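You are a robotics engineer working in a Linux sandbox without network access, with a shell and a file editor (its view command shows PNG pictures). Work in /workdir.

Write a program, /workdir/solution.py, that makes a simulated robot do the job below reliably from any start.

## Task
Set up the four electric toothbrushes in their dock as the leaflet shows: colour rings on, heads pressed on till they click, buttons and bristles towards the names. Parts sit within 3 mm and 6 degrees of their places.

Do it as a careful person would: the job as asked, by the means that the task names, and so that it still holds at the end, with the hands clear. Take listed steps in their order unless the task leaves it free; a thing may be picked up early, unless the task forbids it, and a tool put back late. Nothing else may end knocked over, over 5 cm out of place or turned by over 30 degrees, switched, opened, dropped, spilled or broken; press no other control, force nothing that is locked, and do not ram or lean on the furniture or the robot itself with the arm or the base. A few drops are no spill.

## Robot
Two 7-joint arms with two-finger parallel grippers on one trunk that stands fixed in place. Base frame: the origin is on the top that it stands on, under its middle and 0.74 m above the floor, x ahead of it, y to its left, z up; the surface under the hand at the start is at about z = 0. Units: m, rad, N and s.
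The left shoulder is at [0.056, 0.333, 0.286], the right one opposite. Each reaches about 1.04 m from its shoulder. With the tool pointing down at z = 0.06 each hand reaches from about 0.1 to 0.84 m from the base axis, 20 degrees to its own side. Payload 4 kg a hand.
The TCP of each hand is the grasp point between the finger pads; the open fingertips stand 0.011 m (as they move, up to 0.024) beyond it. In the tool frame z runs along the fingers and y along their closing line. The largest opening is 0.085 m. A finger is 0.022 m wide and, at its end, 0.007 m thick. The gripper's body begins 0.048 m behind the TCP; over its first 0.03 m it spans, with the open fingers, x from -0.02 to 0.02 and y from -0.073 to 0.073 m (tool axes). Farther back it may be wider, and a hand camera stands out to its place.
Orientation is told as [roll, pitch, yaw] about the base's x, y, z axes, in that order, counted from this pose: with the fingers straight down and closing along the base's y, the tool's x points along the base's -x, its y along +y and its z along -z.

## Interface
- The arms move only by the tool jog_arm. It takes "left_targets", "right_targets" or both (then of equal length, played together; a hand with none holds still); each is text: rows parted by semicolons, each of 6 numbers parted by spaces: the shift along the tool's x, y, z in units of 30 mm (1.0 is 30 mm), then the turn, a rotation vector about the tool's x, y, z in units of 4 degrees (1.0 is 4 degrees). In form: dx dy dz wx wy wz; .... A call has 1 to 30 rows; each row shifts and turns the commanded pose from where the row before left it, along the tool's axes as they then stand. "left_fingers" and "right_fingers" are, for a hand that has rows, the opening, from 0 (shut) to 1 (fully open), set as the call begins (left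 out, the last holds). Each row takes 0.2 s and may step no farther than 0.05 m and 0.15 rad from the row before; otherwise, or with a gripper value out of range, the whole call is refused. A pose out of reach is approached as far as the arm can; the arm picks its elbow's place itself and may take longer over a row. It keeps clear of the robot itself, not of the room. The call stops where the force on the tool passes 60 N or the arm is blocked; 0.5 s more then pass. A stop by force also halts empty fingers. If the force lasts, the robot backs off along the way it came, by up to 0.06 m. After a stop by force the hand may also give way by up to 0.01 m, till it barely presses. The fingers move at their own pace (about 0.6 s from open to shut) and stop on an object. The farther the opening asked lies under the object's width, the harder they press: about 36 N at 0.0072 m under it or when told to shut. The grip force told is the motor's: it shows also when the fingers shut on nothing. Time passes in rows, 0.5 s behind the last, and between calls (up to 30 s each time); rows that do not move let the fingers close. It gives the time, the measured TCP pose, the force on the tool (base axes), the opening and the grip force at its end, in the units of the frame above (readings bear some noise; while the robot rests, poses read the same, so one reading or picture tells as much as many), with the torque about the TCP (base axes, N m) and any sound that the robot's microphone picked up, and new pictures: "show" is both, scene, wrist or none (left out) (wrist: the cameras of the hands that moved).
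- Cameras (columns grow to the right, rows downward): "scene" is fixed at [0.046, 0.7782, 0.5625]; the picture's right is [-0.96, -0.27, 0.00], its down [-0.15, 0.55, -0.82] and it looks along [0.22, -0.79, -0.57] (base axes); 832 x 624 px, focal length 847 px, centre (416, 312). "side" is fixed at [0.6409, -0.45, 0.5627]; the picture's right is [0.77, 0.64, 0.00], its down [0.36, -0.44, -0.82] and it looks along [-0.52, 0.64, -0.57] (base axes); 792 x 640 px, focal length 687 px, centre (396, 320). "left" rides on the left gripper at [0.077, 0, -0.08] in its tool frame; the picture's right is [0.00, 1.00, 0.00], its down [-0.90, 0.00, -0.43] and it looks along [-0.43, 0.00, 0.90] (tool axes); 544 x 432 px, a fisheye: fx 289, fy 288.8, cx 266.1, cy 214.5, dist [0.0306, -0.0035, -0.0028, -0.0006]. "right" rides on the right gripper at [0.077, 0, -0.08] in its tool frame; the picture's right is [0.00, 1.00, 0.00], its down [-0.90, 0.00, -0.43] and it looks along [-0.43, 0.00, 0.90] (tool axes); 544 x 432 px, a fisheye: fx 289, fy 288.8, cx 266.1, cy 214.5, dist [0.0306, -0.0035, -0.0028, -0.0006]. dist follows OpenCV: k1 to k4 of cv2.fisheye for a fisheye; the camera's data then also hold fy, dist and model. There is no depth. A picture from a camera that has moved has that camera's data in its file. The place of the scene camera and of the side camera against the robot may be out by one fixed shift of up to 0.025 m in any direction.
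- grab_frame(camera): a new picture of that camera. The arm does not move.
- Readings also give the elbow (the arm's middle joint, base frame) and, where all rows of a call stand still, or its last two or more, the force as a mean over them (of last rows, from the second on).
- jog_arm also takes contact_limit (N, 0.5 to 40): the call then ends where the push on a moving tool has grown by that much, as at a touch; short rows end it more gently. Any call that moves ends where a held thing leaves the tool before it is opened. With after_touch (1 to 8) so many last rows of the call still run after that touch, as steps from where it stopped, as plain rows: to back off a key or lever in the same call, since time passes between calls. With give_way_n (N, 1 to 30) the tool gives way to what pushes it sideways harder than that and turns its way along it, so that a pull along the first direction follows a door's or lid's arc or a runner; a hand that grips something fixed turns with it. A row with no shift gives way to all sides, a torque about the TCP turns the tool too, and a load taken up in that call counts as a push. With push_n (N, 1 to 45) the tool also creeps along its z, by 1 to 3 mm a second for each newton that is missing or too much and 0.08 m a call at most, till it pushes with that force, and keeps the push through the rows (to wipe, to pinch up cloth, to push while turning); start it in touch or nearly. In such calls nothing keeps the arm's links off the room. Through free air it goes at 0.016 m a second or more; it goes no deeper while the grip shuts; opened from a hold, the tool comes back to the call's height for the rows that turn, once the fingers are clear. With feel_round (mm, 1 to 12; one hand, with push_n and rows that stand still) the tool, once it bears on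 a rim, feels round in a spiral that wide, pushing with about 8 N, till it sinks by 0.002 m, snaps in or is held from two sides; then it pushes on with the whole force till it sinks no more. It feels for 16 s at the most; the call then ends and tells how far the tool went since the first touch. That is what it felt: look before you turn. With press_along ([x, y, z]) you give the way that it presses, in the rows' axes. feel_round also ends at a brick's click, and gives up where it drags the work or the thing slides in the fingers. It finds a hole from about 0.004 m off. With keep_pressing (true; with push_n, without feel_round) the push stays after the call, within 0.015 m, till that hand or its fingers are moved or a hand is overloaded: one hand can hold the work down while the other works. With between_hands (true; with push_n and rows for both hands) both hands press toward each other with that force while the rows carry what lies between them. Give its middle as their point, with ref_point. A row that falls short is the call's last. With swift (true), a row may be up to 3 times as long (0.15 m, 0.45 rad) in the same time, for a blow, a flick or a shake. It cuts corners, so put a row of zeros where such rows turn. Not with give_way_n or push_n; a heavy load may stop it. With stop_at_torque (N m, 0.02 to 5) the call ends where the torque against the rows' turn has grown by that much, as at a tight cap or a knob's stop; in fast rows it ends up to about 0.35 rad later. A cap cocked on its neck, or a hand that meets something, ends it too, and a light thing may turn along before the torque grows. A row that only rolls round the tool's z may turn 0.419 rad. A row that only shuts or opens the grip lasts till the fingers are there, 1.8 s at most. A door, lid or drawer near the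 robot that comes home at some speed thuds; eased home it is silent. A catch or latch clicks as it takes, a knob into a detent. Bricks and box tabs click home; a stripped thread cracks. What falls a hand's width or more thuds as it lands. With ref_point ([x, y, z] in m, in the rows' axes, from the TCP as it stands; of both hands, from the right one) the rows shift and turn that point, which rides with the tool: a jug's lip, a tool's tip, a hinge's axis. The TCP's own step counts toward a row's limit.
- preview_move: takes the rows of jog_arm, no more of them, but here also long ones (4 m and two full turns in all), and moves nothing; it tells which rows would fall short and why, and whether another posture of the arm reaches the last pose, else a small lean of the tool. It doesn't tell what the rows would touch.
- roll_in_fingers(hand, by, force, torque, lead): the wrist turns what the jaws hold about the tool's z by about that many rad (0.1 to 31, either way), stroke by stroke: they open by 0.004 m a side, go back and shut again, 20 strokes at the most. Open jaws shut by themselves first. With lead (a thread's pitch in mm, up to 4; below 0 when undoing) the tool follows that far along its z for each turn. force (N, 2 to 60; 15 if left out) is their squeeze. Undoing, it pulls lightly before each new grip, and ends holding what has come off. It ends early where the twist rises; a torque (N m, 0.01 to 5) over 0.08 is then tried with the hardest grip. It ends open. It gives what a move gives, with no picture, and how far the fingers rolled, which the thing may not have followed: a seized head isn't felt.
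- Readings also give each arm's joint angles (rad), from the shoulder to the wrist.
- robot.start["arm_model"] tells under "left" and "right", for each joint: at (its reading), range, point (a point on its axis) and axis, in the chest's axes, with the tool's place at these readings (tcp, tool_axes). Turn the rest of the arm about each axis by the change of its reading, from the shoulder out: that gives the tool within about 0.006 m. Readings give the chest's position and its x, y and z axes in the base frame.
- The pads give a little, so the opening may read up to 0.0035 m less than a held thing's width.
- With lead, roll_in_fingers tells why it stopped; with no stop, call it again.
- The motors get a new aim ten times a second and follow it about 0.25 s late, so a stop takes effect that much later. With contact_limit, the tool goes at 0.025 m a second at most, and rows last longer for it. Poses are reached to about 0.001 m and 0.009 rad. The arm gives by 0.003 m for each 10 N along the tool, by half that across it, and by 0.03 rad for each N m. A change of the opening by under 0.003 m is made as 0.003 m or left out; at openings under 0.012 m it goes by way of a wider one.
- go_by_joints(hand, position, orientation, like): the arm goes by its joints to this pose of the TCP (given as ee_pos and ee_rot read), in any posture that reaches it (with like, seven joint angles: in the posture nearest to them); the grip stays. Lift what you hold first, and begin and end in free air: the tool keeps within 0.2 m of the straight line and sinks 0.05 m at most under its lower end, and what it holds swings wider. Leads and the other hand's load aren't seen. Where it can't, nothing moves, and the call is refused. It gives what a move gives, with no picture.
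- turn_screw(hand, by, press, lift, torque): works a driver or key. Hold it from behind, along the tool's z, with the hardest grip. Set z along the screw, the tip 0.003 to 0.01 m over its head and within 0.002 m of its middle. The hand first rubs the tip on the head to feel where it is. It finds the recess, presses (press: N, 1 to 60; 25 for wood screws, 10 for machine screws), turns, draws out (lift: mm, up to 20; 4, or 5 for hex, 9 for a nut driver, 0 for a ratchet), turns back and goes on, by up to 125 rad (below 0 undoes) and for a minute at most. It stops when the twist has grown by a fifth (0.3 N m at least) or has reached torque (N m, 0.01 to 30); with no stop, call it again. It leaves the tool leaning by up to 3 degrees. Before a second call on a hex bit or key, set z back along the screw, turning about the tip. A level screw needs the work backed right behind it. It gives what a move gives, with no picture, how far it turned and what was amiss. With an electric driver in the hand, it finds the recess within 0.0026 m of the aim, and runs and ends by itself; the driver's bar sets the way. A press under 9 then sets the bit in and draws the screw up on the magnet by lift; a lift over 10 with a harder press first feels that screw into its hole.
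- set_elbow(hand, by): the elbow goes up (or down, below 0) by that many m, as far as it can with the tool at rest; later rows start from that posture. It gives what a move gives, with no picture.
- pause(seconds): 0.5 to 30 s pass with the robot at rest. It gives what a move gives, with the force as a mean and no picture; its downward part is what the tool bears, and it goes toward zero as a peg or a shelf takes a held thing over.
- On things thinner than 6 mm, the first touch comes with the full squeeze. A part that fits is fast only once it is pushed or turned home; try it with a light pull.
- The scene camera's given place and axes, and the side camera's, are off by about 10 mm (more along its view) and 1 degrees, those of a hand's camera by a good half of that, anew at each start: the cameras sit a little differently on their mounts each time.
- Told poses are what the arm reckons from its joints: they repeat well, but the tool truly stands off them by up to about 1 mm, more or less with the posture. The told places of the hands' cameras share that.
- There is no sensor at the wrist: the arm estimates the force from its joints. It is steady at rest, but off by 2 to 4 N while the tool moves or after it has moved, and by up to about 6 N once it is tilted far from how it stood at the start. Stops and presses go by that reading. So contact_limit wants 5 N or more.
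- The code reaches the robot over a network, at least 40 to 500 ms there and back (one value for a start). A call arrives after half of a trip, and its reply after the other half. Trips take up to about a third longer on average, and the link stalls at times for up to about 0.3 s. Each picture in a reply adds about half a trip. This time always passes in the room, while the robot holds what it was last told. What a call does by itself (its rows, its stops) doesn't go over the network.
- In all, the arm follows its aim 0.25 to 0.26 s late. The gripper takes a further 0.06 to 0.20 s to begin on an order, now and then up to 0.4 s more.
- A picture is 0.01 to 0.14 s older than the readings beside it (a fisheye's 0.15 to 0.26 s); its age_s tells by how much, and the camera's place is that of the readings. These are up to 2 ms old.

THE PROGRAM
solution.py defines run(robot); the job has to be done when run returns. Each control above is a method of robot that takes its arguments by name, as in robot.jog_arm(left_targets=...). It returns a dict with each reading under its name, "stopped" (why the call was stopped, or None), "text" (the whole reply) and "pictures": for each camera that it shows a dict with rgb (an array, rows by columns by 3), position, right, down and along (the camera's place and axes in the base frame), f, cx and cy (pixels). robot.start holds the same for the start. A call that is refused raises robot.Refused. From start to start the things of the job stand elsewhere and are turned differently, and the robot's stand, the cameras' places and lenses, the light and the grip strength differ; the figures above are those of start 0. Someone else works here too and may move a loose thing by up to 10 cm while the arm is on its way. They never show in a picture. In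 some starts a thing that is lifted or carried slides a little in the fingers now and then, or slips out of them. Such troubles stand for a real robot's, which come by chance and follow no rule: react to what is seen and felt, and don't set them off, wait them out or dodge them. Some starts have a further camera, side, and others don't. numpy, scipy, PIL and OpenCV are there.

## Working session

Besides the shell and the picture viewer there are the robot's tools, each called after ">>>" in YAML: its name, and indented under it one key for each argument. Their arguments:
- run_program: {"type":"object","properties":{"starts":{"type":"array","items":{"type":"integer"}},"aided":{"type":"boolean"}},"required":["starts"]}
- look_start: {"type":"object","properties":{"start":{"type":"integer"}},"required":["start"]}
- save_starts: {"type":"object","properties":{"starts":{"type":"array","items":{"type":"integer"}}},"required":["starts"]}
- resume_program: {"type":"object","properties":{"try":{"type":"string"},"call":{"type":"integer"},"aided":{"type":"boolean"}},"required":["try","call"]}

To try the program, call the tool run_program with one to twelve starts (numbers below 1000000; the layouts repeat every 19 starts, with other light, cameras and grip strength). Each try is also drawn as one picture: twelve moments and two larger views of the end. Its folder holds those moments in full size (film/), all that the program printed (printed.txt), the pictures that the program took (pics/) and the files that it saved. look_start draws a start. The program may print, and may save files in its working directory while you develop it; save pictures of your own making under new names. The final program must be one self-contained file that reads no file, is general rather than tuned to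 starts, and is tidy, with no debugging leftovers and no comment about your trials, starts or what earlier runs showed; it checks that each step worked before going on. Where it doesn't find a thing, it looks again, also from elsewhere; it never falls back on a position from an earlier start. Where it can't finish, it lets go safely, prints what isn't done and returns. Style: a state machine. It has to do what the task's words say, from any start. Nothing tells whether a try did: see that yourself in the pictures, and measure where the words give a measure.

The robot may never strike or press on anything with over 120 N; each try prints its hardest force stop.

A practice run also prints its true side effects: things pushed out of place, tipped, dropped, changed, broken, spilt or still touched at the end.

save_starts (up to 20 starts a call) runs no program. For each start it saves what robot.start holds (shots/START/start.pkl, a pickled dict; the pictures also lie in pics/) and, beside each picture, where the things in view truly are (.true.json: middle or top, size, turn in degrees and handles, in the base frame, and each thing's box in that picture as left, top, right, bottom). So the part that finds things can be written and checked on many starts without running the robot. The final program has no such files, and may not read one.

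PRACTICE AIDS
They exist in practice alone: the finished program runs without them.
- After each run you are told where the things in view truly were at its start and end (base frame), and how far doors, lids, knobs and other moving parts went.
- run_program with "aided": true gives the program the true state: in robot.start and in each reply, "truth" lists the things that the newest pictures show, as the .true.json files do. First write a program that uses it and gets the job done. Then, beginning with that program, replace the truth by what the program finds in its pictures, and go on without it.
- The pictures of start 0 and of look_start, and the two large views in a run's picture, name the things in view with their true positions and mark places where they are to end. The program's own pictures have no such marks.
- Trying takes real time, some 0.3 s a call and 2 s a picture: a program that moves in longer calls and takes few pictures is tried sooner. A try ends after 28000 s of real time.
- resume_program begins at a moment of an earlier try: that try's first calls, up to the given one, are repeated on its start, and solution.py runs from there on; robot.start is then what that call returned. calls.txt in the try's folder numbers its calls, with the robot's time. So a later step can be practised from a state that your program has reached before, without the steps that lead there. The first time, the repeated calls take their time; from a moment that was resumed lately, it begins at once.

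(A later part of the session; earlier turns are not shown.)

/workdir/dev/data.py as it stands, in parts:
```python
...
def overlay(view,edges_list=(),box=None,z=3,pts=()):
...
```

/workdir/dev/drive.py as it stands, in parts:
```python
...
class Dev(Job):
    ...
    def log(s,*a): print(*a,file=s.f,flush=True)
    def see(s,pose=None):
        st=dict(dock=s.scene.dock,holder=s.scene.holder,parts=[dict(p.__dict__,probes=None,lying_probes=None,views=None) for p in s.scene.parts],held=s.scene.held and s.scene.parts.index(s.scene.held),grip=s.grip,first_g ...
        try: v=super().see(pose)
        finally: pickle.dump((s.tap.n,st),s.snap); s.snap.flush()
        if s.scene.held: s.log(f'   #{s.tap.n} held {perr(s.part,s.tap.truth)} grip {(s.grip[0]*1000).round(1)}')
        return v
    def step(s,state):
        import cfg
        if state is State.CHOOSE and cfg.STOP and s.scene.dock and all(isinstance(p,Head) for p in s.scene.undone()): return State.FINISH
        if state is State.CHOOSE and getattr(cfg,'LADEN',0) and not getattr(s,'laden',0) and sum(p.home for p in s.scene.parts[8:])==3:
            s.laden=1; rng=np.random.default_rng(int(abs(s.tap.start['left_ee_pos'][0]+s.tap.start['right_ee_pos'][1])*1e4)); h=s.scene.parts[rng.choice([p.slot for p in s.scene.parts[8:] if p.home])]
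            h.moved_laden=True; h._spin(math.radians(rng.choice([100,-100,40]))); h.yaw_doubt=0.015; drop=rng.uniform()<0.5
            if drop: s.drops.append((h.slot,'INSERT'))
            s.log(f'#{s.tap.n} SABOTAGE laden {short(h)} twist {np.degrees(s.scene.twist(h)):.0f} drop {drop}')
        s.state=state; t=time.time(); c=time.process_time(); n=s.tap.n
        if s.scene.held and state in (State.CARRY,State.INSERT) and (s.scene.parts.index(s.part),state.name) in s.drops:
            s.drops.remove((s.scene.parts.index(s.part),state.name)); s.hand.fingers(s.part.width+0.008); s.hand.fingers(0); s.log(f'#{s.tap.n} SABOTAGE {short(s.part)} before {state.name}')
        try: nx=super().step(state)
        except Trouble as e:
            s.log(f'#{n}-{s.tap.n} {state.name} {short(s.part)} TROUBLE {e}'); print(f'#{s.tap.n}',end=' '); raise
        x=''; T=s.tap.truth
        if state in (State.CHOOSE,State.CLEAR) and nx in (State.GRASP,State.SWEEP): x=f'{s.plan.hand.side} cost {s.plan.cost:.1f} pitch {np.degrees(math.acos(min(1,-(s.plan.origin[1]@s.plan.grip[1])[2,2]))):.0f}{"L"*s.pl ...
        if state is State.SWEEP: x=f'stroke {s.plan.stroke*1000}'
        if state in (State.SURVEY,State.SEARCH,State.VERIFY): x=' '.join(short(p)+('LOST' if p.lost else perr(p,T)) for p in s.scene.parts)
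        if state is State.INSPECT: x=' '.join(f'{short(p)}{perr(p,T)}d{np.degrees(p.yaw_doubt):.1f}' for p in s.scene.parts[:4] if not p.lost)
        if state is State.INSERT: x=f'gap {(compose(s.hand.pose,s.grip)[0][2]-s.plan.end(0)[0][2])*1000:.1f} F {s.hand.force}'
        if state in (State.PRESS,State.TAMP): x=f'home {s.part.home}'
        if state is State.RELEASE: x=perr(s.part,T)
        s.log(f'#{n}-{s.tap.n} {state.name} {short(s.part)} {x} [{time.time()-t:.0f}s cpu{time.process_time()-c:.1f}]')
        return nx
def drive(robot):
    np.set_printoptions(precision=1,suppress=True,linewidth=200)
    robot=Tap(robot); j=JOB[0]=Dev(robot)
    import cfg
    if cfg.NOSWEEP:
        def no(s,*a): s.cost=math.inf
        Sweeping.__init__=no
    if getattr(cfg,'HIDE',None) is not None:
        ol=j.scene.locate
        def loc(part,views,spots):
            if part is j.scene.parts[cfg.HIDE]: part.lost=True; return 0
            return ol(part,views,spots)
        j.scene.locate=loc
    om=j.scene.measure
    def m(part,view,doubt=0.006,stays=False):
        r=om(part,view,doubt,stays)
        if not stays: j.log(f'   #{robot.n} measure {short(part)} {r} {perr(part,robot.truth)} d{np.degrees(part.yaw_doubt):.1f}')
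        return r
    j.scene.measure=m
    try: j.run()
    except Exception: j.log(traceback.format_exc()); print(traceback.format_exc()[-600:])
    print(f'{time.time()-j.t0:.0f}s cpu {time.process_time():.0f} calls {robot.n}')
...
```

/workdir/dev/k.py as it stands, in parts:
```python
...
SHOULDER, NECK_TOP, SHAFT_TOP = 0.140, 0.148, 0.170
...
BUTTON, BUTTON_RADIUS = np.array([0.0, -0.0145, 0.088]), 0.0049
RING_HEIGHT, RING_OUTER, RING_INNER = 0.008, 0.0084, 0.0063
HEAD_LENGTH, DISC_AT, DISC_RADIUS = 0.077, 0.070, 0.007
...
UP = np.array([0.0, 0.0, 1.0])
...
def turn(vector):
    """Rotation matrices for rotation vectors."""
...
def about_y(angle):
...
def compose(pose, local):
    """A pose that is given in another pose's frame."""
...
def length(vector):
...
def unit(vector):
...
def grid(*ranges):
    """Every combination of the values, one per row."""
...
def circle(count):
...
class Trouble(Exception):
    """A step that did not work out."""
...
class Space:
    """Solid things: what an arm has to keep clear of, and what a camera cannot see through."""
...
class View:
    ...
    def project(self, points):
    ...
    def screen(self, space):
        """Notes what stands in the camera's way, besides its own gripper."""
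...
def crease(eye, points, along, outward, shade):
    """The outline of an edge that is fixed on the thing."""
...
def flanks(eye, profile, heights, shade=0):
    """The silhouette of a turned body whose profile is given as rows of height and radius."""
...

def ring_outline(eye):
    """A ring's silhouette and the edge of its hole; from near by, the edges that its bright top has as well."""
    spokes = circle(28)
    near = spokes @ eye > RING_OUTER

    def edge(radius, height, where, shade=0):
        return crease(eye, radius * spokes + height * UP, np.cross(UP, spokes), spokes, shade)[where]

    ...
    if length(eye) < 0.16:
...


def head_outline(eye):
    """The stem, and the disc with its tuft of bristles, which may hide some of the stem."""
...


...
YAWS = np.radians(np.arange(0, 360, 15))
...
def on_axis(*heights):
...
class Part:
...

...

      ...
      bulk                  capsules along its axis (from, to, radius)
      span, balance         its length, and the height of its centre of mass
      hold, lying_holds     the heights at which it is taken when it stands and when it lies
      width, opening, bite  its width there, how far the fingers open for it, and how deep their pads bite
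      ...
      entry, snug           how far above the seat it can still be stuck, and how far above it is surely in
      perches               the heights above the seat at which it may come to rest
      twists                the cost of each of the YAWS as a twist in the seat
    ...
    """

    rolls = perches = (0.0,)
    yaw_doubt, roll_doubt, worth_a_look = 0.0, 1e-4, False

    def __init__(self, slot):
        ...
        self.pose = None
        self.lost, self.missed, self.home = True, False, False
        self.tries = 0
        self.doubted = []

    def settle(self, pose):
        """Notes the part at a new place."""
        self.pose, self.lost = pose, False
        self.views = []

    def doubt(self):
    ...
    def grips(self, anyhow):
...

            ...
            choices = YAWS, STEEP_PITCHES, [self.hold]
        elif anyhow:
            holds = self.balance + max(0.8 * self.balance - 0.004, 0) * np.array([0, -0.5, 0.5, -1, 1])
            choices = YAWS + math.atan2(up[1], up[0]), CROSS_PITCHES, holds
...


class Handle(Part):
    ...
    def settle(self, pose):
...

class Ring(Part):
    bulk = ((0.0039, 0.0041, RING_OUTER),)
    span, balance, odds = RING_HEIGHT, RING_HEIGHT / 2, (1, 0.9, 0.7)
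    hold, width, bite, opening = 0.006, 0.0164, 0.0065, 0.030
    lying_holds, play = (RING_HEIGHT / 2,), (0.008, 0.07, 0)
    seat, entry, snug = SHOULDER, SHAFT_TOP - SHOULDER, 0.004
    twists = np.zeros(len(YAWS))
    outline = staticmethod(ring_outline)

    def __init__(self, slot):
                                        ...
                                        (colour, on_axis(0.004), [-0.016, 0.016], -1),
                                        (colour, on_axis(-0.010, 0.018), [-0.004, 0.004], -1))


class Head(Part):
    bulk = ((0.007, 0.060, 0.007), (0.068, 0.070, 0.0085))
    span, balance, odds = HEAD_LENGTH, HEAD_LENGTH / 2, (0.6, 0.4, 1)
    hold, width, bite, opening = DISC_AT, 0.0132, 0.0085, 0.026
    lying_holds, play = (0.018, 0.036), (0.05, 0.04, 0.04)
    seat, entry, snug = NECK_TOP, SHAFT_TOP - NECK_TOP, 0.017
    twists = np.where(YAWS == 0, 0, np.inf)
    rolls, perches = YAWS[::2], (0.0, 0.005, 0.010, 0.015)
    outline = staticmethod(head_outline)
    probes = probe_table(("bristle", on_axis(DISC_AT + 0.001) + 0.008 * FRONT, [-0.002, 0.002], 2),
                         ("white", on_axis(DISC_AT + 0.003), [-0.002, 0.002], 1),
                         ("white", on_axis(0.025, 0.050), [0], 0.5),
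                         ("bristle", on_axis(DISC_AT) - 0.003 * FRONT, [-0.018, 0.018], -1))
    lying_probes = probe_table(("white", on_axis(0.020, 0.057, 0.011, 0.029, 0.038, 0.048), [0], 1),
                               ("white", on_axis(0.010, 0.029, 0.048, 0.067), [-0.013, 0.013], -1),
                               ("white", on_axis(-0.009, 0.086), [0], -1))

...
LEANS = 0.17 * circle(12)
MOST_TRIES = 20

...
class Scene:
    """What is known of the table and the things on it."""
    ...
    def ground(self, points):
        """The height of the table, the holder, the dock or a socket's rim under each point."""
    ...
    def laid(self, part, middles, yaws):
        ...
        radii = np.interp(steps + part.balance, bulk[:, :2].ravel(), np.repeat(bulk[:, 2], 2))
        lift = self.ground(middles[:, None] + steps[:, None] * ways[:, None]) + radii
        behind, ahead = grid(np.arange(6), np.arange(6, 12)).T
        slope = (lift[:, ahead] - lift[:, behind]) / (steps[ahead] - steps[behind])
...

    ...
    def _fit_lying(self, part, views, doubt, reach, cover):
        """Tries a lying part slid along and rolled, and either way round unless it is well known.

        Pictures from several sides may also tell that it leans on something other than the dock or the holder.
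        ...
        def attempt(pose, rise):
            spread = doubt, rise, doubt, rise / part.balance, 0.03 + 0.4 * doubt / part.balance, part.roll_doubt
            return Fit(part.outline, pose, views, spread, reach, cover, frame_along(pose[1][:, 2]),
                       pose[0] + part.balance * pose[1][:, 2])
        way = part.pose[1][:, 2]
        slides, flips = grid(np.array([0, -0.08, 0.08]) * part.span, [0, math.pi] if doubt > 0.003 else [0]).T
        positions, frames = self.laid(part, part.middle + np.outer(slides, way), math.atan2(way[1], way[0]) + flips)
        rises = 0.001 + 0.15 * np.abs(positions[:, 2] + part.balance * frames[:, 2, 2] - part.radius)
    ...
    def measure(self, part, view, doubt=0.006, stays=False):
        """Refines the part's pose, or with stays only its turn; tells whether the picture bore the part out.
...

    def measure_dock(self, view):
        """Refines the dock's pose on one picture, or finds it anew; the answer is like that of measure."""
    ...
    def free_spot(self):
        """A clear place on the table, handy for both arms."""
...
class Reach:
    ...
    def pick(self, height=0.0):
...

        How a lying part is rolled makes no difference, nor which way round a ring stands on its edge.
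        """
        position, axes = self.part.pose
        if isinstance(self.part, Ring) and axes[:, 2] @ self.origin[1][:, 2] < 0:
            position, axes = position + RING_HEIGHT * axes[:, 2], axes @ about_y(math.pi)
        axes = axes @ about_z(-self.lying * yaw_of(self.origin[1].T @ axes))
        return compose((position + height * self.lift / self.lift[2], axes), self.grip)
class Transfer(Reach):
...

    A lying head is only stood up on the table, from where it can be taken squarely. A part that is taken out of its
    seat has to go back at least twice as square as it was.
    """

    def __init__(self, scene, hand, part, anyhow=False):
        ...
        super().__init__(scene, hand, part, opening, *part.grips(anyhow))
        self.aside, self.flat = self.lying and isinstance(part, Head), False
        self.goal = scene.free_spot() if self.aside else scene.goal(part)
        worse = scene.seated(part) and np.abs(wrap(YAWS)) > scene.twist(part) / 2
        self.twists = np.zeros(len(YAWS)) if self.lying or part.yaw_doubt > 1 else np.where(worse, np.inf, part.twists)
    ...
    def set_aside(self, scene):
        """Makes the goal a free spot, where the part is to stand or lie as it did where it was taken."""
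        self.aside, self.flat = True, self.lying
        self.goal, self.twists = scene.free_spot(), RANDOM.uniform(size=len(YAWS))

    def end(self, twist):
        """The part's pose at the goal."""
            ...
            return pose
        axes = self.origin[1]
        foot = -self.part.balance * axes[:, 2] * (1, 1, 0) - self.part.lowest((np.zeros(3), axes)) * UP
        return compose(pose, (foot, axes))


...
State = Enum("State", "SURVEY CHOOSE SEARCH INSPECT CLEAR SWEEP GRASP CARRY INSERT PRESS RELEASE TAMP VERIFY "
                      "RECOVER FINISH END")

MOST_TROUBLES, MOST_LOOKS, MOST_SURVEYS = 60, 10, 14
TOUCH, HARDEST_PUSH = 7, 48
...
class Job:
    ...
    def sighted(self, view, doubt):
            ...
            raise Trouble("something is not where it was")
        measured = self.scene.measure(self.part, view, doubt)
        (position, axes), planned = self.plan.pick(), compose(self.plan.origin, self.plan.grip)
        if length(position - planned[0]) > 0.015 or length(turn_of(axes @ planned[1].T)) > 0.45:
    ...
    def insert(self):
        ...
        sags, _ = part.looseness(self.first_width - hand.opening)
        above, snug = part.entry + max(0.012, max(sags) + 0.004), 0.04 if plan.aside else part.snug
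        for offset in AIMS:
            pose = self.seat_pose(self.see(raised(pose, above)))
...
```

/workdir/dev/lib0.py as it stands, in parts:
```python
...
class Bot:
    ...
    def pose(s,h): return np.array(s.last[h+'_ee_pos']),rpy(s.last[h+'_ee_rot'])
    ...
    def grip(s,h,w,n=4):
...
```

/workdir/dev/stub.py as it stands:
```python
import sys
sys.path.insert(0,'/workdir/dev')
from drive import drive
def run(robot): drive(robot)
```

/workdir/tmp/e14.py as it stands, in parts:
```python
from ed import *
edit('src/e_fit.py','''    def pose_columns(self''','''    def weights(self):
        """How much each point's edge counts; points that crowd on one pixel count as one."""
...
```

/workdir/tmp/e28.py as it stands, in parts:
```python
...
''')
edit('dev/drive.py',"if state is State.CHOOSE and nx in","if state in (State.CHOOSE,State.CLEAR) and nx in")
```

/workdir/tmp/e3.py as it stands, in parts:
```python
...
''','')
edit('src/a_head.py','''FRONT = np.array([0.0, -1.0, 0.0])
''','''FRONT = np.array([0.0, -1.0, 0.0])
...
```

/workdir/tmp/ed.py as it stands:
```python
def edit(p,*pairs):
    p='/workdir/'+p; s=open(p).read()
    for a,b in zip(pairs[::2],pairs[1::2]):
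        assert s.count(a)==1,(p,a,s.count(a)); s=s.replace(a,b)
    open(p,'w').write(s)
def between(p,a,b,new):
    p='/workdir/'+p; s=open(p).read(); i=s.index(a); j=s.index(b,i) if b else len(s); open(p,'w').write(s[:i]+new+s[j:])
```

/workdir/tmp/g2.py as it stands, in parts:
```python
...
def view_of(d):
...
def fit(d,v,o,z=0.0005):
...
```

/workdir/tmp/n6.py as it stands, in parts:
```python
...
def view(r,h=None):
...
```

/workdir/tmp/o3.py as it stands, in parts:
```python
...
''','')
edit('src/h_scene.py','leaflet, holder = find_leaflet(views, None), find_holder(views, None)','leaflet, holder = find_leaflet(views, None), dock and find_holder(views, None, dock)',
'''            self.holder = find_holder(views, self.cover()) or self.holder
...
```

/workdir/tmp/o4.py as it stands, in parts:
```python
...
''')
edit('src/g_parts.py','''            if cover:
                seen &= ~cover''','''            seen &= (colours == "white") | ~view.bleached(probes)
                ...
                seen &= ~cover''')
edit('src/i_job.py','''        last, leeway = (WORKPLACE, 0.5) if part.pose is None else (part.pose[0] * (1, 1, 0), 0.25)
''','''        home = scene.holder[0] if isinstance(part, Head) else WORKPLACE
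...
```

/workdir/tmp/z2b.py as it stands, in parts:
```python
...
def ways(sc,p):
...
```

```bash
cd /workdir/tmp; cat > e70.py <<'EOF'
from ed import *
edit('src/a_head.py','RING_HEIGHT, RING_OUTER, RING_INNER = 0.008, 0.0084, 0.0063','RING_HEIGHT, RING_OUTER, RING_INNER, RING_TAPER = 0.008, 0.00855, 0.0065, 0.00035')
between('src/e_fit.py','def ring_outline','def head_outline','''def ring_outline(eye, taper):
    """A ring's silhouette and the edge of its hole; from near by, the edges that its bright top has as well.

    Its foot is wider than its middle by the taper.
    """
    if eye[2] < RING_HEIGHT / 2:
        mirrored = ring_outline(eye * (1, 1, -1) + RING_HEIGHT * UP, -taper)
        return mirrored * (1, 1, -1, 1, 1, -1, 1) + (0, 0, RING_HEIGHT, 0, 0, 0, 0)
    spokes, foot, top = circle(28), RING_OUTER + taper, RING_OUTER - taper
    near = spokes @ eye > RING_OUTER

    def edge(radius, height, where, shade=0):
        return crease(eye, radius * spokes + height * UP, np.cross(UP, spokes), spokes, shade)[where]

    edges = [edge(top, RING_HEIGHT, ~near), edge(RING_INNER, RING_HEIGHT, near), edge(foot, 0, near),
             edge(RING_INNER, RING_HEIGHT, ~near, -1),
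             flanks(eye, ((0, foot), (RING_HEIGHT, top)), np.linspace(0.002, 0.006, 3))]
    if length(eye) < 0.16:
        through = length(RING_INNER * spokes[:, :2] + eye[:2] * RING_HEIGHT / eye[2]) < RING_INNER - 0.001
        edges += [edge(top, RING_HEIGHT, spokes @ eye > 0.6 * length(eye[:2]), 1), edge(RING_INNER, 0, through)]
    return np.concatenate(edges)


''')
edit('src/g_parts.py',
'''      perches               the heights''','''      overhang              how far the fingers may reach past its foot when it was taken lying
      perches               the heights''',
'''    yaw_doubt, roll_doubt, worth_a_look = 0.0, 1e-4, False
''','''    yaw_doubt, roll_doubt, overhang = 0.0, 1e-4, 0.0
    worth_a_look = False
''',
'''        self.pose, self.lost = pose, False
        self.views = []
''','''        self.pose, self.lost, self.inverted = pose, False, False
        self.views = []
''',
'''        self.lost, self.missed, self.home = True, False, False
''','''        self.lost, self.missed, self.home, self.inverted = True, False, False, False
''',
'''class Ring(Part):
''','''class Ring(Part):
    """A ring has a wide foot and a narrow top. One that stands on its top is noted as upright, but inverted."""

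''',
'''    seat, entry, snug = SHOULDER, SHAFT_TOP - SHOULDER, 0.004
    twists = np.zeros(len(YAWS))
    outline = staticmethod(ring_outline)
''','''    seat, entry, snug, overhang = SHOULDER, SHAFT_TOP - SHOULDER, 0.004, 0.009
    twists = np.zeros(len(YAWS))
''',
'''    lying_holds, play = (RING_HEIGHT / 2,), (0.008, 0.07, 0)''','''    lying_holds, play = (0.005,), (0.008, 0.07, 0)''',
'''                                        (colour, on_axis(-0.010, 0.018), [-0.004, 0.004], -1))
''','''                                        (colour, on_axis(-0.010, 0.018), [-0.004, 0.004], -1))

    def outline(self, eye):
        return ring_outline(eye, -RING_TAPER if self.inverted else RING_TAPER)

    def flip(self):
        """Notes that its foot is the other end."""
        if self.upright:
            self.inverted = not self.inverted
        else:
            self.pose = compose(self.pose, (RING_HEIGHT * UP, about_y(math.pi)))

    def grips(self, anyhow):
        """An inverted ring is taken at a slant, so that it can be tipped onto its side."""
        grips, cost = super().grips(anyhow)
        if self.inverted and not anyhow:
            cost = np.where(grips[1][..., 2, 2] < -0.9, np.inf, cost.max(where=cost < np.inf, initial=0) - cost)
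        return grips, cost
''')
edit('src/h_scene.py','MOST_TRIES = 20','TIPPING = math.radians(77)\nMOST_TRIES = 36',
'''        """Tries a lying part slid along and rolled, and either way round unless it is well known.
''','''        """Tries a lying part slid along and rolled, and either way round unless it is well known or is a ring.
''',
'''        slides, flips = grid(np.array([0, -0.08, 0.08]) * part.span, [0, math.pi] if doubt > 0.003 else [0]).T
''','''        flips = [0] if doubt <= 0.003 or isinstance(part, Ring) else [0, math.pi]
        slides, flips = grid(np.array([0, -0.08, 0.08]) * part.span, flips).T
''',
'''    def measure_dock(self, view):''','''    def turned_over(self, ring, view):
        """Whether a picture from near by shows a ring's foot at the end that was taken for its top; notes it if so."""
        if length(view.place - ring.middle) > 0.2:
            return False
        kept = self.fit(ring, [view], 0.004)
        ring.flip()
        flipped = self.fit(ring, [view], 0.004)
        if flipped.support > 0.5 and flipped.strength > 1.1 * kept.strength:
            return True
        ring.flip()
        return False

    def measure_dock(self, view):''',
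'''        How a lying part is rolled makes no difference, nor which way round a ring stands on its edge.
        """
        position, axes = self.part.pose
        if isinstance(self.part, Ring) and axes[:, 2] @ self.origin[1][:, 2] < 0:
            position, axes = position + RING_HEIGHT * axes[:, 2], axes @ about_y(math.pi)
''','''        How a lying part is rolled makes no difference.
        """
        position, axes = self.part.pose
''',
'''    A lying head is only stood up on the table, from where it can be taken squarely. A part that is taken out of its
    seat has to go back at least twice as square as it was.
''','''    A lying head is only stood up on the table, from where it can be taken squarely, and an inverted ring is only
    tipped onto its side there. A part that is taken out of its seat has to go back at least twice as square as it was.
''',
'''        self.aside, self.flat = self.lying and isinstance(part, Head), False
''','''        self.aside, self.flat = self.lying and isinstance(part, Head), False
        self.tipping = part.inverted and not anyhow
''',
'''        if anyhow:
            self.set_aside(scene)''','''        if anyhow or self.tipping:
            self.set_aside(scene)''',
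'''        """Makes the goal a free spot, where the part is to stand or lie as it did where it was taken."""
        self.aside, self.flat = True, self.lying
''','''        """Makes the goal a free spot, where the part is to stand or lie as it did before, unless it is tipped."""
        self.aside, self.flat = True, self.lying or self.tipping
''',
'''        axes = self.origin[1]
        foot =''','''        axes = self.origin[1]
        if self.tipping:
            axes = turn(TIPPING * unit(np.cross(UP, axes @ self.grip[1][:, 2]))) @ axes
        foot =''')
edit('src/i_job.py','60, 10, 14','60, 10, 20',
'''        measured = self.scene.measure(self.part, view, doubt)
''','''        fallen_ring = isinstance(self.part, Ring) and self.part.tries > 1
        if fallen_ring and type(self.plan) is Transfer and self.scene.turned_over(self.part, view):
            raise Trouble(f"the {self.part.name} is the other way round")
        measured = self.scene.measure(self.part, view, doubt)
''',
'''        above, snug = part.entry + max(0.012, max(sags) + 0.004), 0.04 if plan.aside else part.snug
''','''        above = part.entry + max(0.012, max(sags) + 0.004)
        snug = 0.04 if plan.aside else part.snug + plan.lying * part.overhang
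''')
EOF
python e70.py; cd ..; cat src/*.py > dev/k.py; awk 'length>120{print FILENAME": "FNR}' src/*.py; cd tmp; cat > g7.py <<'EOF'
from g2 import *
def one(d):
    v=view_of(d); sc=Scene([]); far=(np.array([5.,5,0]),np.eye(3)); sc.dock=sc.holder=far
    v.arms=Space(); v.screen(sc.screens)
    r=sc.parts[4+d['slot']]; t=d['truth']; r.settle(d['pose'])
    if r.upright != (not 10<t['tilt']<170): return [np.nan]*8
    out=[]
    for k in range(2):
        f=sc.fit(r,[v],0.004); out+=[f.strength,f.support,np.degrees(math.acos(f.pose[1][2,2])),1000*length((f.pose[0]+0.004*f.pose[1][:,2]-t['centre'])[:2])]; r.flip()
    return out
if __name__=='__main__':
    E=[d for d in D if not d['held'] and d['dist']<0.2 and (d['truth']['centre'][2]<0.012)]
    with Pool(2) as P: R=np.array(P.map(one,E))
    r=R[:,4]/R[:,0]; tl=np.array([d['truth']['tilt'] for d in E])
    m=(tl<10)&np.isfinite(r); print('up',m.sum(),np.percentile(r[m],[0,10,50,90,99,100]),'false flips',((r>1.1)&(R[:,5]>0.5)&m).sum())
    for d,x,q in zip(E,r,R):
        if x>0.97 or d['truth']['tilt']>10: print(d['run'],d['n'],round(d['dist'],3),d['truth']['tilt'],d['truth'].get('yaw'),round(x,2),q)
    print(E[0]['truth'])
EOF
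export OPENBLAS_NUM_THREADS=1; time python g7.py
```

```text
up 134 [0.45 0.52 0.62 0.83 1.3  1.43] false flips 2
028_start78 454 0.13 180 153.0 1.48 [ 74.22   0.54   0.02   0.3  109.85   0.82   0.01   0.41]
028_start78 457 0.112 180 153.0 1.55 [57.29  0.46  0.06  0.52 88.66  0.74  0.03  0.71]
028_start79 183 0.169 95 -79.0 0.74 [57.18  0.66 95.41  0.34 42.06  0.55 84.87  0.21]
028_start79 186 0.139 95 -79.0 0.71 [57.56  0.51 92.98  0.57 40.65  0.5  91.56  1.13]
028_start79 200 0.138 95 -73.0 1.0 [28.73  0.37 87.67  9.36 28.77  0.38 93.18 10.07]
028_start79 238 0.144 95 -73.0 1.06 [68.19  0.53 90.86  1.76 72.21  0.56 89.31  1.04]
028_start79 241 0.13 95 -73.0 0.99 [62.4   0.5  81.12  6.35 61.92  0.51 91.67  1.23]
028_start79 326 0.159 95 -53.0 1.03 [71.87  0.65 83.03  1.   73.68  0.66 96.02  0.66]
028_start79 340 0.146 95 -10.0 0.9 [ 36.94   0.4  103.01   4.38  33.37   0.4   79.04   5.38]
028_start79 414 0.162 95 -40.0 0.94 [62.42  0.68 79.96  1.39 58.97  0.65 97.27  0.99]
028_start79 426 0.165 95 -40.0 0.87 [ 53.31   0.58 106.82   0.87  46.35   0.47  75.64   1.38]
028_start79 429 0.136 95 -40.0 0.84 [36.12  0.41 81.69  2.17 30.2   0.37 95.91  1.8 ]
028_start80 405 0.169 180 -161.0 0.99 [82.87  0.68  0.    1.21 82.37  0.65  0.01  1.67]
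028_start80 407 0.134 180 -161.0 1.23 [ 89.61   0.74   0.01   1.   109.87   0.93   0.01   1.11]
028_start80 410 0.127 180 -161.0 1.25 [40.51  0.47  0.02  1.73 50.66  0.56  0.02  1.81]
028_start81 234 0.115 0 113.0 0.97 [93.06  0.76  0.01  1.71 90.28  0.74  0.02  1.91]
029_start100 144 0.159 0 69.0 1.05 [46.98  0.75  0.01  1.67 49.5   0.75  0.01  2.22]
029_start100 147 0.134 0 69.0 1.07 [28.53  0.57  0.01  1.85 30.51  0.71  0.01  2.07]
035_start127 94 0.165 0 144.0 1.4 [4.49 0.67 0.   1.5  6.27 1.   0.   1.2 ]
059_start157 242 0.132 0 69.0 1.43 [13.4   0.57  0.01  1.03 19.14  0.7   0.01  0.43]
059_start159 364 0.119 0 38.0 1.09 [18.04  0.38  0.02  1.26 19.75  0.37  0.02  1.49]
{'name': 'red brush ring', 'centre': [0.352, -0.232, 0.004], 'size': [0.018, 0.017, 0.008], 'yaw': 35.0, 'tilt': 0, 'foot_top_z': [0.0, 0.008]}/workdir/tmp/g7.py:14: RuntimeWarning: invalid value encountered in divide
  r=R[:,4]/R[:,0]; tl=np.array([d['truth']['tilt'] for d in E])

real	0m7.746s
user	0m12.757s
sys	0m0.563s
```

```bash
cd /workdir/tmp; cat > g8.py <<'EOF'
from g2 import *
E=[d for d in D if not d['held'] and d['dist']<0.2 and 10<d['truth']['tilt']<170]
ims=[]
for d in E:
    v=view_of(d); sc=Scene([]); far=(np.array([5.,5,0]),np.eye(3)); sc.dock=sc.holder=far
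    v.arms=Space(); v.screen(sc.screens)
    r=sc.parts[4+d['slot']]; t=d['truth']; r.settle(d['pose']); x,y=v.project(np.array(t['centre'])).astype(int)
    ims.append(overlay(v,[],box=(x-30,y-30,x+30,y+30),z=4))
    for k in range(2):
        f=sc.fit(r,[v],0.004); ims.append(overlay(v,f.edges,box=(x-30,y-30,x+30,y+30),z=4)); r.flip()
    print(d['n'],t,(v.place-t['centre']),d['pose'][1][:,2])
cv2.imwrite('v1.png',np.vstack([np.hstack(ims[i:i+6]) for i in range(0,30,6)]))
EOF
python g8.py
```

```text
183 {'name': 'red brush ring', 'centre': [0.285, -0.111, 0.008], 'size': [0.018, 0.017, 0.008], 'yaw': -79.0, 'tilt': 95, 'foot_top_z': [-0.004, 0.02]} [-0.02 -0.    0.17] [0.99 0.15 0.05]
186 {'name': 'red brush ring', 'centre': [0.285, -0.111, 0.008], 'size': [0.018, 0.017, 0.008], 'yaw': -79.0, 'tilt': 95, 'foot_top_z': [-0.004, 0.02]} [-0.03 -0.    0.14] [0.99 0.09 0.13]
200 {'name': 'red brush ring', 'centre': [0.283, -0.101, 0.008], 'size': [0.018, 0.017, 0.008], 'yaw': -73.0, 'tilt': 95, 'foot_top_z': [-0.004, 0.02]} [-0.12 -0.02  0.06] [-0.99 -0.09  0.07]
238 {'name': 'red brush ring', 'centre': [0.283, -0.101, 0.008], 'size': [0.018, 0.017, 0.008], 'yaw': -73.0, 'tilt': 95, 'foot_top_z': [-0.004, 0.02]} [0.12 0.03 0.08] [0.97 0.24 0.03]
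241 {'name': 'red brush ring', 'centre': [0.283, -0.101, 0.008], 'size': [0.018, 0.017, 0.008], 'yaw': -73.0, 'tilt': 95, 'foot_top_z': [-0.004, 0.02]} [0.12 0.03 0.05] [0.96 0.27 0.03]
326 {'name': 'blue brush ring', 'centre': [0.397, -0.18, 0.008], 'size': [0.018, 0.017, 0.008], 'yaw': -53.0, 'tilt': 95, 'foot_top_z': [-0.001, 0.017]} [-0.06 -0.05  0.14] [0.78 0.57 0.26]
340 {'name': 'blue brush ring', 'centre': [0.405, -0.181, 0.008], 'size': [0.018, 0.017, 0.008], 'yaw': -10.0, 'tilt': 95, 'foot_top_z': [-0.004, 0.02]} [-0.11 -0.07  0.07] [-0.81 -0.54 -0.22]
414 {'name': 'blue brush ring', 'centre': [0.388, -0.137, 0.008], 'size': [0.018, 0.017, 0.008], 'yaw': -40.0, 'tilt': 95, 'foot_top_z': [-0.003, 0.019]} [-0.03 -0.07  0.14] [0.35 0.87 0.34]
426 {'name': 'blue brush ring', 'centre': [0.388, -0.137, 0.008], 'size': [0.018, 0.017, 0.008], 'yaw': -40.0, 'tilt': 95, 'foot_top_z': [-0.003, 0.019]} [0.03 0.05 0.15] [-0.41 -0.88 -0.22]
429 {'name': 'blue brush ring', 'centre': [0.388, -0.137, 0.008], 'size': [0.018, 0.017, 0.008], 'yaw': -40.0, 'tilt': 95, 'foot_top_z': [-0.003, 0.019]} [0.03 0.06 0.12] [-0.42 -0.9  -0.13]
```

View /workdir/tmp/v1.png

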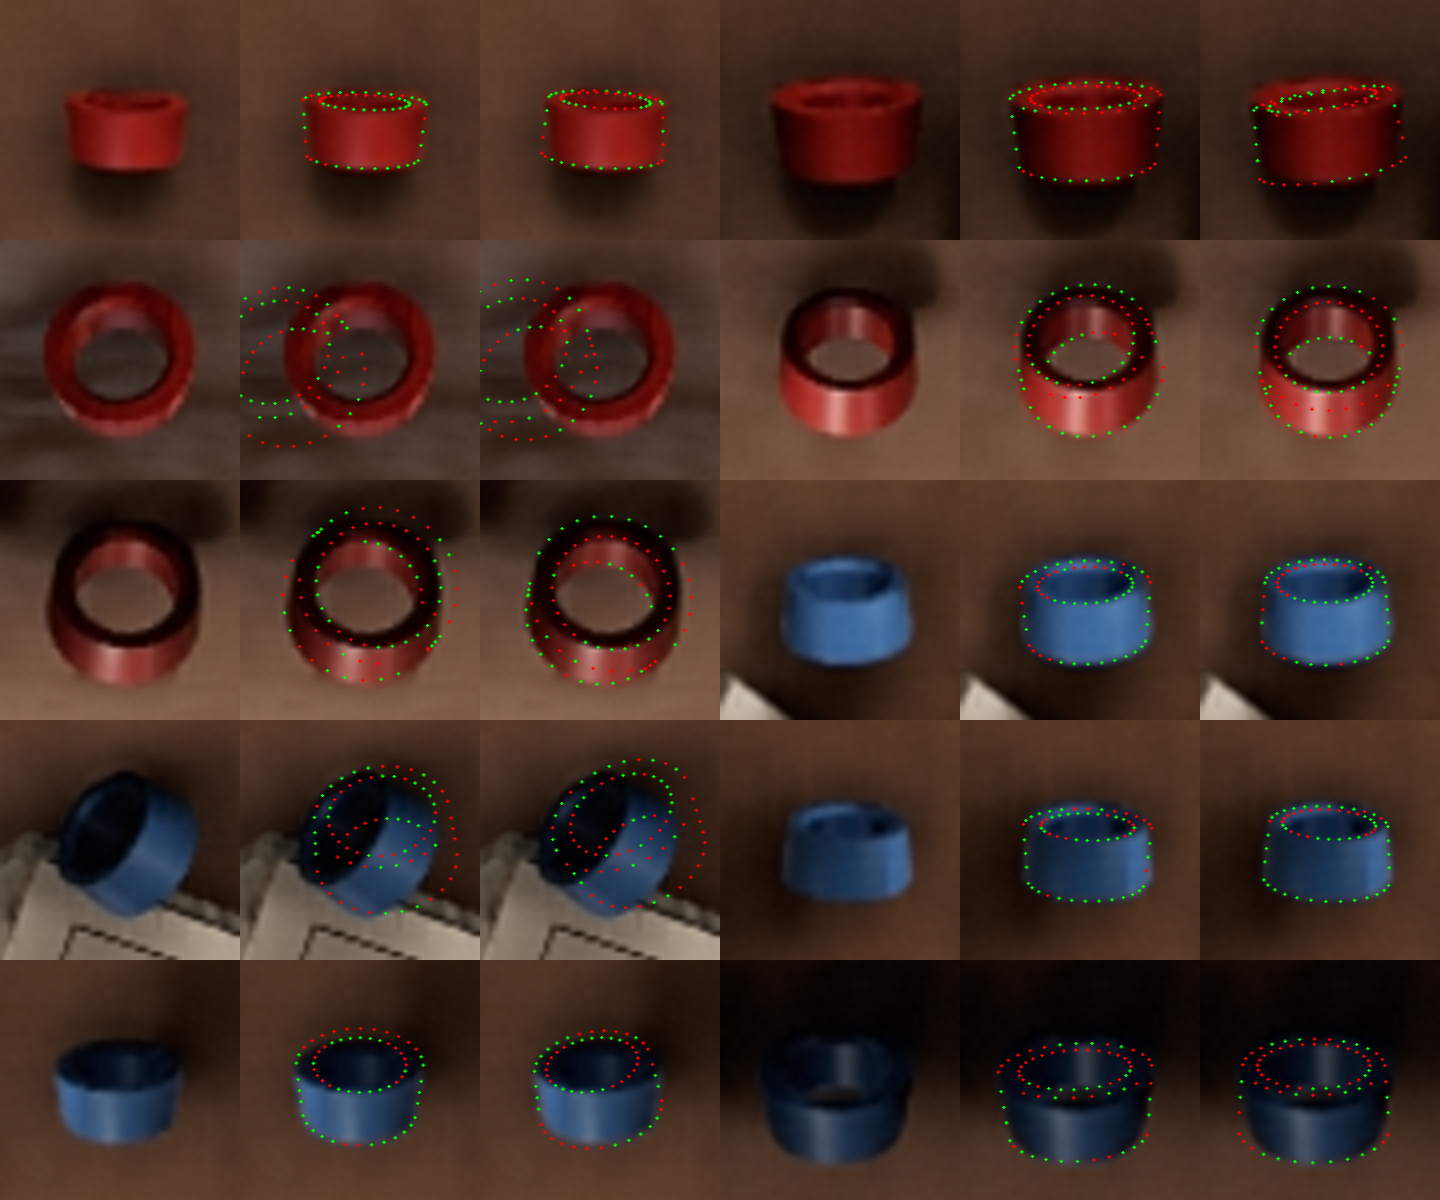

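```bash
cd /workdir/tmp; cat > e71.py <<'EOF'
from ed import *
edit('src/g_parts.py',
'''      span, balance         its length, and the height of its centre of mass
''','''      span, balance, taper  its length, the height of its centre of mass, and the slope of its side as it lies
''',
'''    yaw_doubt, roll_doubt, overhang = 0.0, 1e-4, 0.0
''','''    yaw_doubt, roll_doubt, taper, overhang = 0.0, 1e-4, 0.0, 0.0
''',
'''    span, balance, odds = RING_HEIGHT, RING_HEIGHT / 2, (1, 0.9, 0.7)
''','''    span, balance, odds = RING_HEIGHT, RING_HEIGHT / 2, (1, 0.9, 0.7)
    taper = RING_TAPER / balance
''')
edit('src/h_scene.py',
'''        lift = self.ground(middles[:, None] + steps[:, None] * ways[:, None]) + radii
''','''        lift = self.ground(middles[:, None] + steps[:, None] * ways[:, None]) + radii - part.taper * steps
''',
'''            spread = doubt, rise, doubt, rise / part.balance, 0.03 + 0.4 * doubt / part.balance, part.roll_doubt
''','''            lean = min(rise / part.balance, 40 * doubt)
            spread = doubt, rise, doubt, lean, 0.03 + 0.4 * doubt / part.balance, part.roll_doubt
''',
'''        if flipped.support > 0.5 and flipped''','''        if flipped.support > 0.5 and flipped.count > 40 and flipped''')
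edit('dev/drive.py',
'''        s.state=state; t=time.time()''','''        if state is State.CHOOSE and s.scene.dock:
            for p in s.scene.parts[4:8]:
                if p.slot in getattr(cfg,'INVERT',()) and not p.lost:
                    if not hasattr(p,'sab'): p.sab=1; p.outline=lambda eye: ring_outline(eye,RING_TAPER)
                    if p.sab==1 and p.upright: p.inverted=True
                    if p.sab==2 and not p.upright:
                        if p.pose[1][:,2]@p.way>0: p.flip()
        if state is State.CARRY and getattr(s.part,'sab',0)==2 and s.plan.lying and not s.plan.flat:
            s.plan.aside=True; s.plan.goal=s.scene.free_spot(); s.part.sab=0; del s.part.outline; s.log(f'#{s.tap.n} SABOTAGE stood on its top')
        if state is State.RELEASE and s.plan.tipping:
            s.part.way=s.plan.end(s.twist)[1][:,2]*(1 if getattr(s.part,'sab',0)==1 else -1); s.log(f'#{s.tap.n} TIPPED way {s.part.way*10}')
            if getattr(s.part,'sab',0)==1: s.part.sab=2; s.part.outline=lambda eye: ring_outline(eye,-RING_TAPER)
        s.state=state; t=time.time()''',
'''    om=j.scene.measure
''','''    ot=j.scene.turned_over
    def to(ring,view):
        if getattr(ring,'sab',0): return False
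        r=ot(ring,view)
        if length(view.place-ring.middle)<0.2: j.log(f'   #{robot.n} turned_over {r} '+('' if ring.upright or not hasattr(ring,'way') else f'agree {ring.way@ring.pose[1][:,2]:.2f}'))
        return r
    j.scene.turned_over=to
    om=j.scene.measure
''')
EOF
python e71.py; cd ..; cat src/*.py > dev/k.py; cp dev/stub.py solution.py; cat > dev/cfg.py <<'EOF'
SEED=0; RESUME=0; STOP=1; NOSWEEP=0; HIDE=None
SHIFT={}
def drops(rng):
    return []
def sabotage(rng):
    return [(int(4*k+rng.integers(4)),str(rng.choice(['CARRY','CARRY','CARRY','INSERT']))) for k in range(3)]
INVERT=(0,1,2,3)
EOF
cd tmp; export OPENBLAS_NUM_THREADS=1; python g7.py | tail -22
```

```text
028_start78 454 0.13 180 153.0 1.48 [ 74.22   0.54   0.02   0.3  109.85   0.82   0.01   0.41]
028_start78 457 0.112 180 153.0 1.55 [57.29  0.46  0.06  0.52 88.66  0.74  0.03  0.71]
028_start79 183 0.169 95 -79.0 0.68 [55.97  0.65 95.48  0.32 37.89  0.63 96.03  1.63]
028_start79 186 0.139 95 -79.0 0.68 [63.03  0.56 93.28  0.54 43.05  0.51 92.29  1.15]
028_start79 200 0.138 95 -73.0 1.01 [25.82  0.33 90.33  9.58 26.    0.37 93.81  9.39]
028_start79 238 0.144 95 -73.0 0.94 [70.78  0.58 98.61  2.02 66.27  0.53 89.4   1.11]
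028_start79 241 0.13 95 -73.0 0.89 [ 69.98   0.6  100.09   1.77  62.28   0.51  91.76   1.14]
028_start79 326 0.159 95 -53.0 1.02 [70.61  0.63 83.71  1.   71.92  0.66 96.08  0.7 ]
028_start79 340 0.146 95 -10.0 0.81 [ 35.45   0.38 104.22   4.45  28.64   0.32  82.3    5.15]
028_start79 414 0.162 95 -40.0 1.06 [57.25  0.61 82.94  1.18 60.87  0.68 96.89  0.93]
028_start79 426 0.165 95 -40.0 0.78 [ 52.22   0.56 105.57   0.92  40.55   0.47  85.02   1.24]
028_start79 429 0.136 95 -40.0 0.85 [35.73  0.4  84.96  1.97 30.22  0.37 96.33  1.72]
028_start80 405 0.169 180 -161.0 0.99 [82.87  0.68  0.    1.21 82.37  0.65  0.01  1.67]
028_start80 407 0.134 180 -161.0 1.23 [ 89.61   0.74   0.01   1.   109.87   0.93   0.01   1.11]
028_start80 410 0.127 180 -161.0 1.25 [40.51  0.47  0.02  1.73 50.66  0.56  0.02  1.81]
028_start81 234 0.115 0 113.0 0.97 [93.06  0.76  0.01  1.71 90.28  0.74  0.02  1.91]
029_start100 144 0.159 0 69.0 1.05 [46.98  0.75  0.01  1.67 49.5   0.75  0.01  2.22]
029_start100 147 0.134 0 69.0 1.07 [28.53  0.57  0.01  1.85 30.51  0.71  0.01  2.07]
035_start127 94 0.165 0 144.0 1.4 [4.49 0.67 0.   1.5  6.27 1.   0.   1.2 ]
059_start157 242 0.132 0 69.0 1.43 [13.4   0.57  0.01  1.03 19.14  0.7   0.01  0.43]
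059_start159 364 0.119 0 38.0 1.09 [18.04  0.38  0.02  1.26 19.75  0.37  0.02  1.49]
{'name': 'red brush ring', 'centre': [0.352, -0.232, 0.004], 'size': [0.018, 0.017, 0.008], 'yaw': 35.0, 'tilt': 0, 'foot_top_z': [0.0, 0.008]}
/workdir/tmp/g7.py:14: RuntimeWarning: invalid value encountered in divide
  r=R[:,4]/R[:,0]; tl=np.array([d['truth']['tilt'] for d in E])
```

>>> run_program:
  starts: [161,164]
  aided: true

```text
start 161: the program ran to its end; ended at 130 s after 25 calls; force stops 0; side effects: none; picture: runs/061_start161/film.png
truly, at the start (base frame, m): toothbrush dock middle [0.318, -0.093, 0.017], turned 30.0 degrees; black toothbrush handle middle [0.114, 0.137, 0.085], turned -86.0 degrees; red brush ring middle [0.163, -0.258, 0.004], turned 88.0 degrees; white toothbrush handle middle [0.328, 0.15, 0.085], turned -119.0 degrees; purple brush ring middle [0.224, 0.109, 0.004], turned 168.0 degrees; pink toothbrush handle middle [0.107, 0.082, 0.085], turned -26.0 degrees; yellow brush ring middle [0.4, -0.225, 0.004], turned 132.0 degrees; green toothbrush handle middle [0.224, 0.205, 0.085], turned -106.0 degrees; blue brush ring middle [0.352, -0.308, 0.004], turned -89.0 degrees; fresh brush head middle [0.288, -0.241, 0.05], turned -89.0 degrees; fresh brush head middle [0.289, -0.281, 0.05], turned -89.0 degrees; fresh brush head middle [0.289, -0.321, 0.05], turned -89.0 degrees; fresh brush head middle [0.29, -0.361, 0.05], turned -89.0 degrees; snake plant middle [0.645, -0.59, 0.25], turned -90.0 degrees; leaflet middle [0.582, -0.132, 0.133], turned -86.0 degrees; tenth socket switch middle [0.809, -0.485, 0.287], turned to 7.0 degrees (shut -7.0, open 7.0)
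truly, at the end (base frame, m): toothbrush dock middle [0.318, -0.093, 0.017], turned 30.0 degrees; black toothbrush handle middle [0.114, 0.137, 0.085], turned -86.0 degrees; red brush ring middle [0.163, -0.258, 0.004], turned 88.0 degrees; white toothbrush handle middle [0.328, 0.15, 0.085], turned -119.0 degrees; purple brush ring middle [0.224, 0.109, 0.004], turned 168.0 degrees; pink toothbrush handle middle [0.107, 0.082, 0.085], turned -26.0 degrees; yellow brush ring middle [0.4, -0.225, 0.004], turned 132.0 degrees; green toothbrush handle middle [0.224, 0.205, 0.085], turned -106.0 degrees; blue brush ring middle [0.352, -0.308, 0.004], turned -89.0 degrees; fresh brush head middle [0.288, -0.241, 0.05], turned -89.0 degrees; fresh brush head middle [0.289, -0.281, 0.05], turned -89.0 degrees; fresh brush head middle [0.289, -0.321, 0.05], turned -89.0 degrees; fresh brush head middle [0.29, -0.361, 0.05], turned -89.0 degrees
truly, parts that move: tenth socket switch turns from -7 (shut) to 7 (open) degrees: 7 at the start, 7 to 7 on the way, 7 at the end; ninth socket switch turns from -7 (shut) to 7 (open) degrees: -7 at the start, -7 to -7 on the way, -7 at the end
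tep
    return getattr(self, state.name.lower())()
           ~~~~~~~~~~~~~~~~~~~~~~~~~~~~~~~~~^^
  File "/workdir/dev/k.py", line 2298, in inspect
    view = self.see_from_best(target, merit, handle)
  File "/workdir/dev/k.py", line 2166, in see_from_best
    self.views = self.views[1 - MOST_LOOKS:] + [self.see()]
                                                ~~~~~~~~^^
  File "/workdir/dev/drive.py", line 29, in see
    finally: pickle.dump((s.tap.n,st),s.snap); s.snap.flush()
             ~~~~~~~~~~~^^^^^^^^^^^^^^^^^^^^^
AttributeError: Can't get local object 'Dev.step.<locals>.<lambda>'

111s cpu 33 calls 25

start 164: the program ran to its end; ended at 118 s after 26 calls; force stops 0; side effects: none; picture: runs/061_start164/film.png
truly, at the start (base frame, m): toothbrush dock middle [0.377, -0.141, 0.017], turned 125.0 degrees; black toothbrush handle middle [0.159, 0.051, 0.085], turned -32.0 degrees; red brush ring middle [0.294, -0.238, 0.004], turned -66.0 degrees; white toothbrush handle middle [0.232, -0.048, 0.085], turned -92.0 degrees; purple brush ring middle [0.201, -0.097, 0.004], turned 84.0 degrees; pink toothbrush handle middle [0.174, -0.161, 0.085], turned 7.0 degrees; yellow brush ring middle [0.198, -0.307, 0.004], turned -37.0 degrees; green toothbrush handle middle [0.111, -0.039, 0.085], turned -27.0 degrees; blue brush ring middle [0.574, -0.304, 0.004], turned 88.0 degrees; fresh brush head middle [0.356, -0.412, 0.05], turned -15.0 degrees; fresh brush head middle [0.395, -0.423, 0.05], turned -15.0 degrees; fresh brush head middle [0.433, -0.433, 0.05], turned -15.0 degrees; fresh brush head middle [0.472, -0.444, 0.05], turned -15.0 degrees; leaflet middle [0.55, -0.043, 0.133], turned -44.0 degrees; brush head holder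 middle [0.415, -0.426, 0.014], turned -15.0 degrees; ninth socket switch middle [0.964, -0.104, 0.287], turned to -7.0 degrees (shut -7.0, open 7.0)
truly, at the end (base frame, m): toothbrush dock middle [0.377, -0.141, 0.017], turned 125.0 degrees; black toothbrush handle middle [0.159, 0.051, 0.085], turned -32.0 degrees; red brush ring middle [0.294, -0.238, 0.004], turned -66.0 degrees; white toothbrush handle middle [0.232, -0.048, 0.085], turned -92.0 degrees; purple brush ring middle [0.201, -0.097, 0.004], turned 84.0 degrees; pink toothbrush handle middle [0.174, -0.161, 0.085], turned 7.0 degrees; yellow brush ring middle [0.198, -0.307, 0.004], turned -37.0 degrees; green toothbrush handle middle [0.111, -0.039, 0.085], turned -27.0 degrees; blue brush ring middle [0.574, -0.304, 0.004], turned 88.0 degrees; fresh brush head middle [0.356, -0.412, 0.05], turned -15.0 degrees; fresh brush head middle [0.395, -0.423, 0.05], turned -15.0 degrees; fresh brush head middle [0.433, -0.433, 0.05], turned -15.0 degrees; fresh brush head middle [0.472, -0.444, 0.05], turned -15.0 degrees
truly, parts that move: ninth socket switch turns from -7 (shut) to 7 (open) degrees: -7 at the start, -7 to -7 on the way, -7 at the end
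tep
    return getattr(self, state.name.lower())()
           ~~~~~~~~~~~~~~~~~~~~~~~~~~~~~~~~~^^
  File "/workdir/dev/k.py", line 2298, in inspect
    view = self.see_from_best(target, merit, handle)
  File "/workdir/dev/k.py", line 2166, in see_from_best
    self.views = self.views[1 - MOST_LOOKS:] + [self.see()]
                                                ~~~~~~~~^^
  File "/workdir/dev/drive.py", line 29, in see
    finally: pickle.dump((s.tap.n,st),s.snap); s.snap.flush()
             ~~~~~~~~~~~^^^^^^^^^^^^^^^^^^^^^
AttributeError: Can't get local object 'Dev.step.<locals>.<lambda>'

135s cpu 59 calls 26
```

```bash
cd /workdir; sed -i 's/dict(p.__dict__,probes=None,/dict(p.__dict__,outline=None,probes=None,/' dev/drive.py
```

```text
(no output)
```

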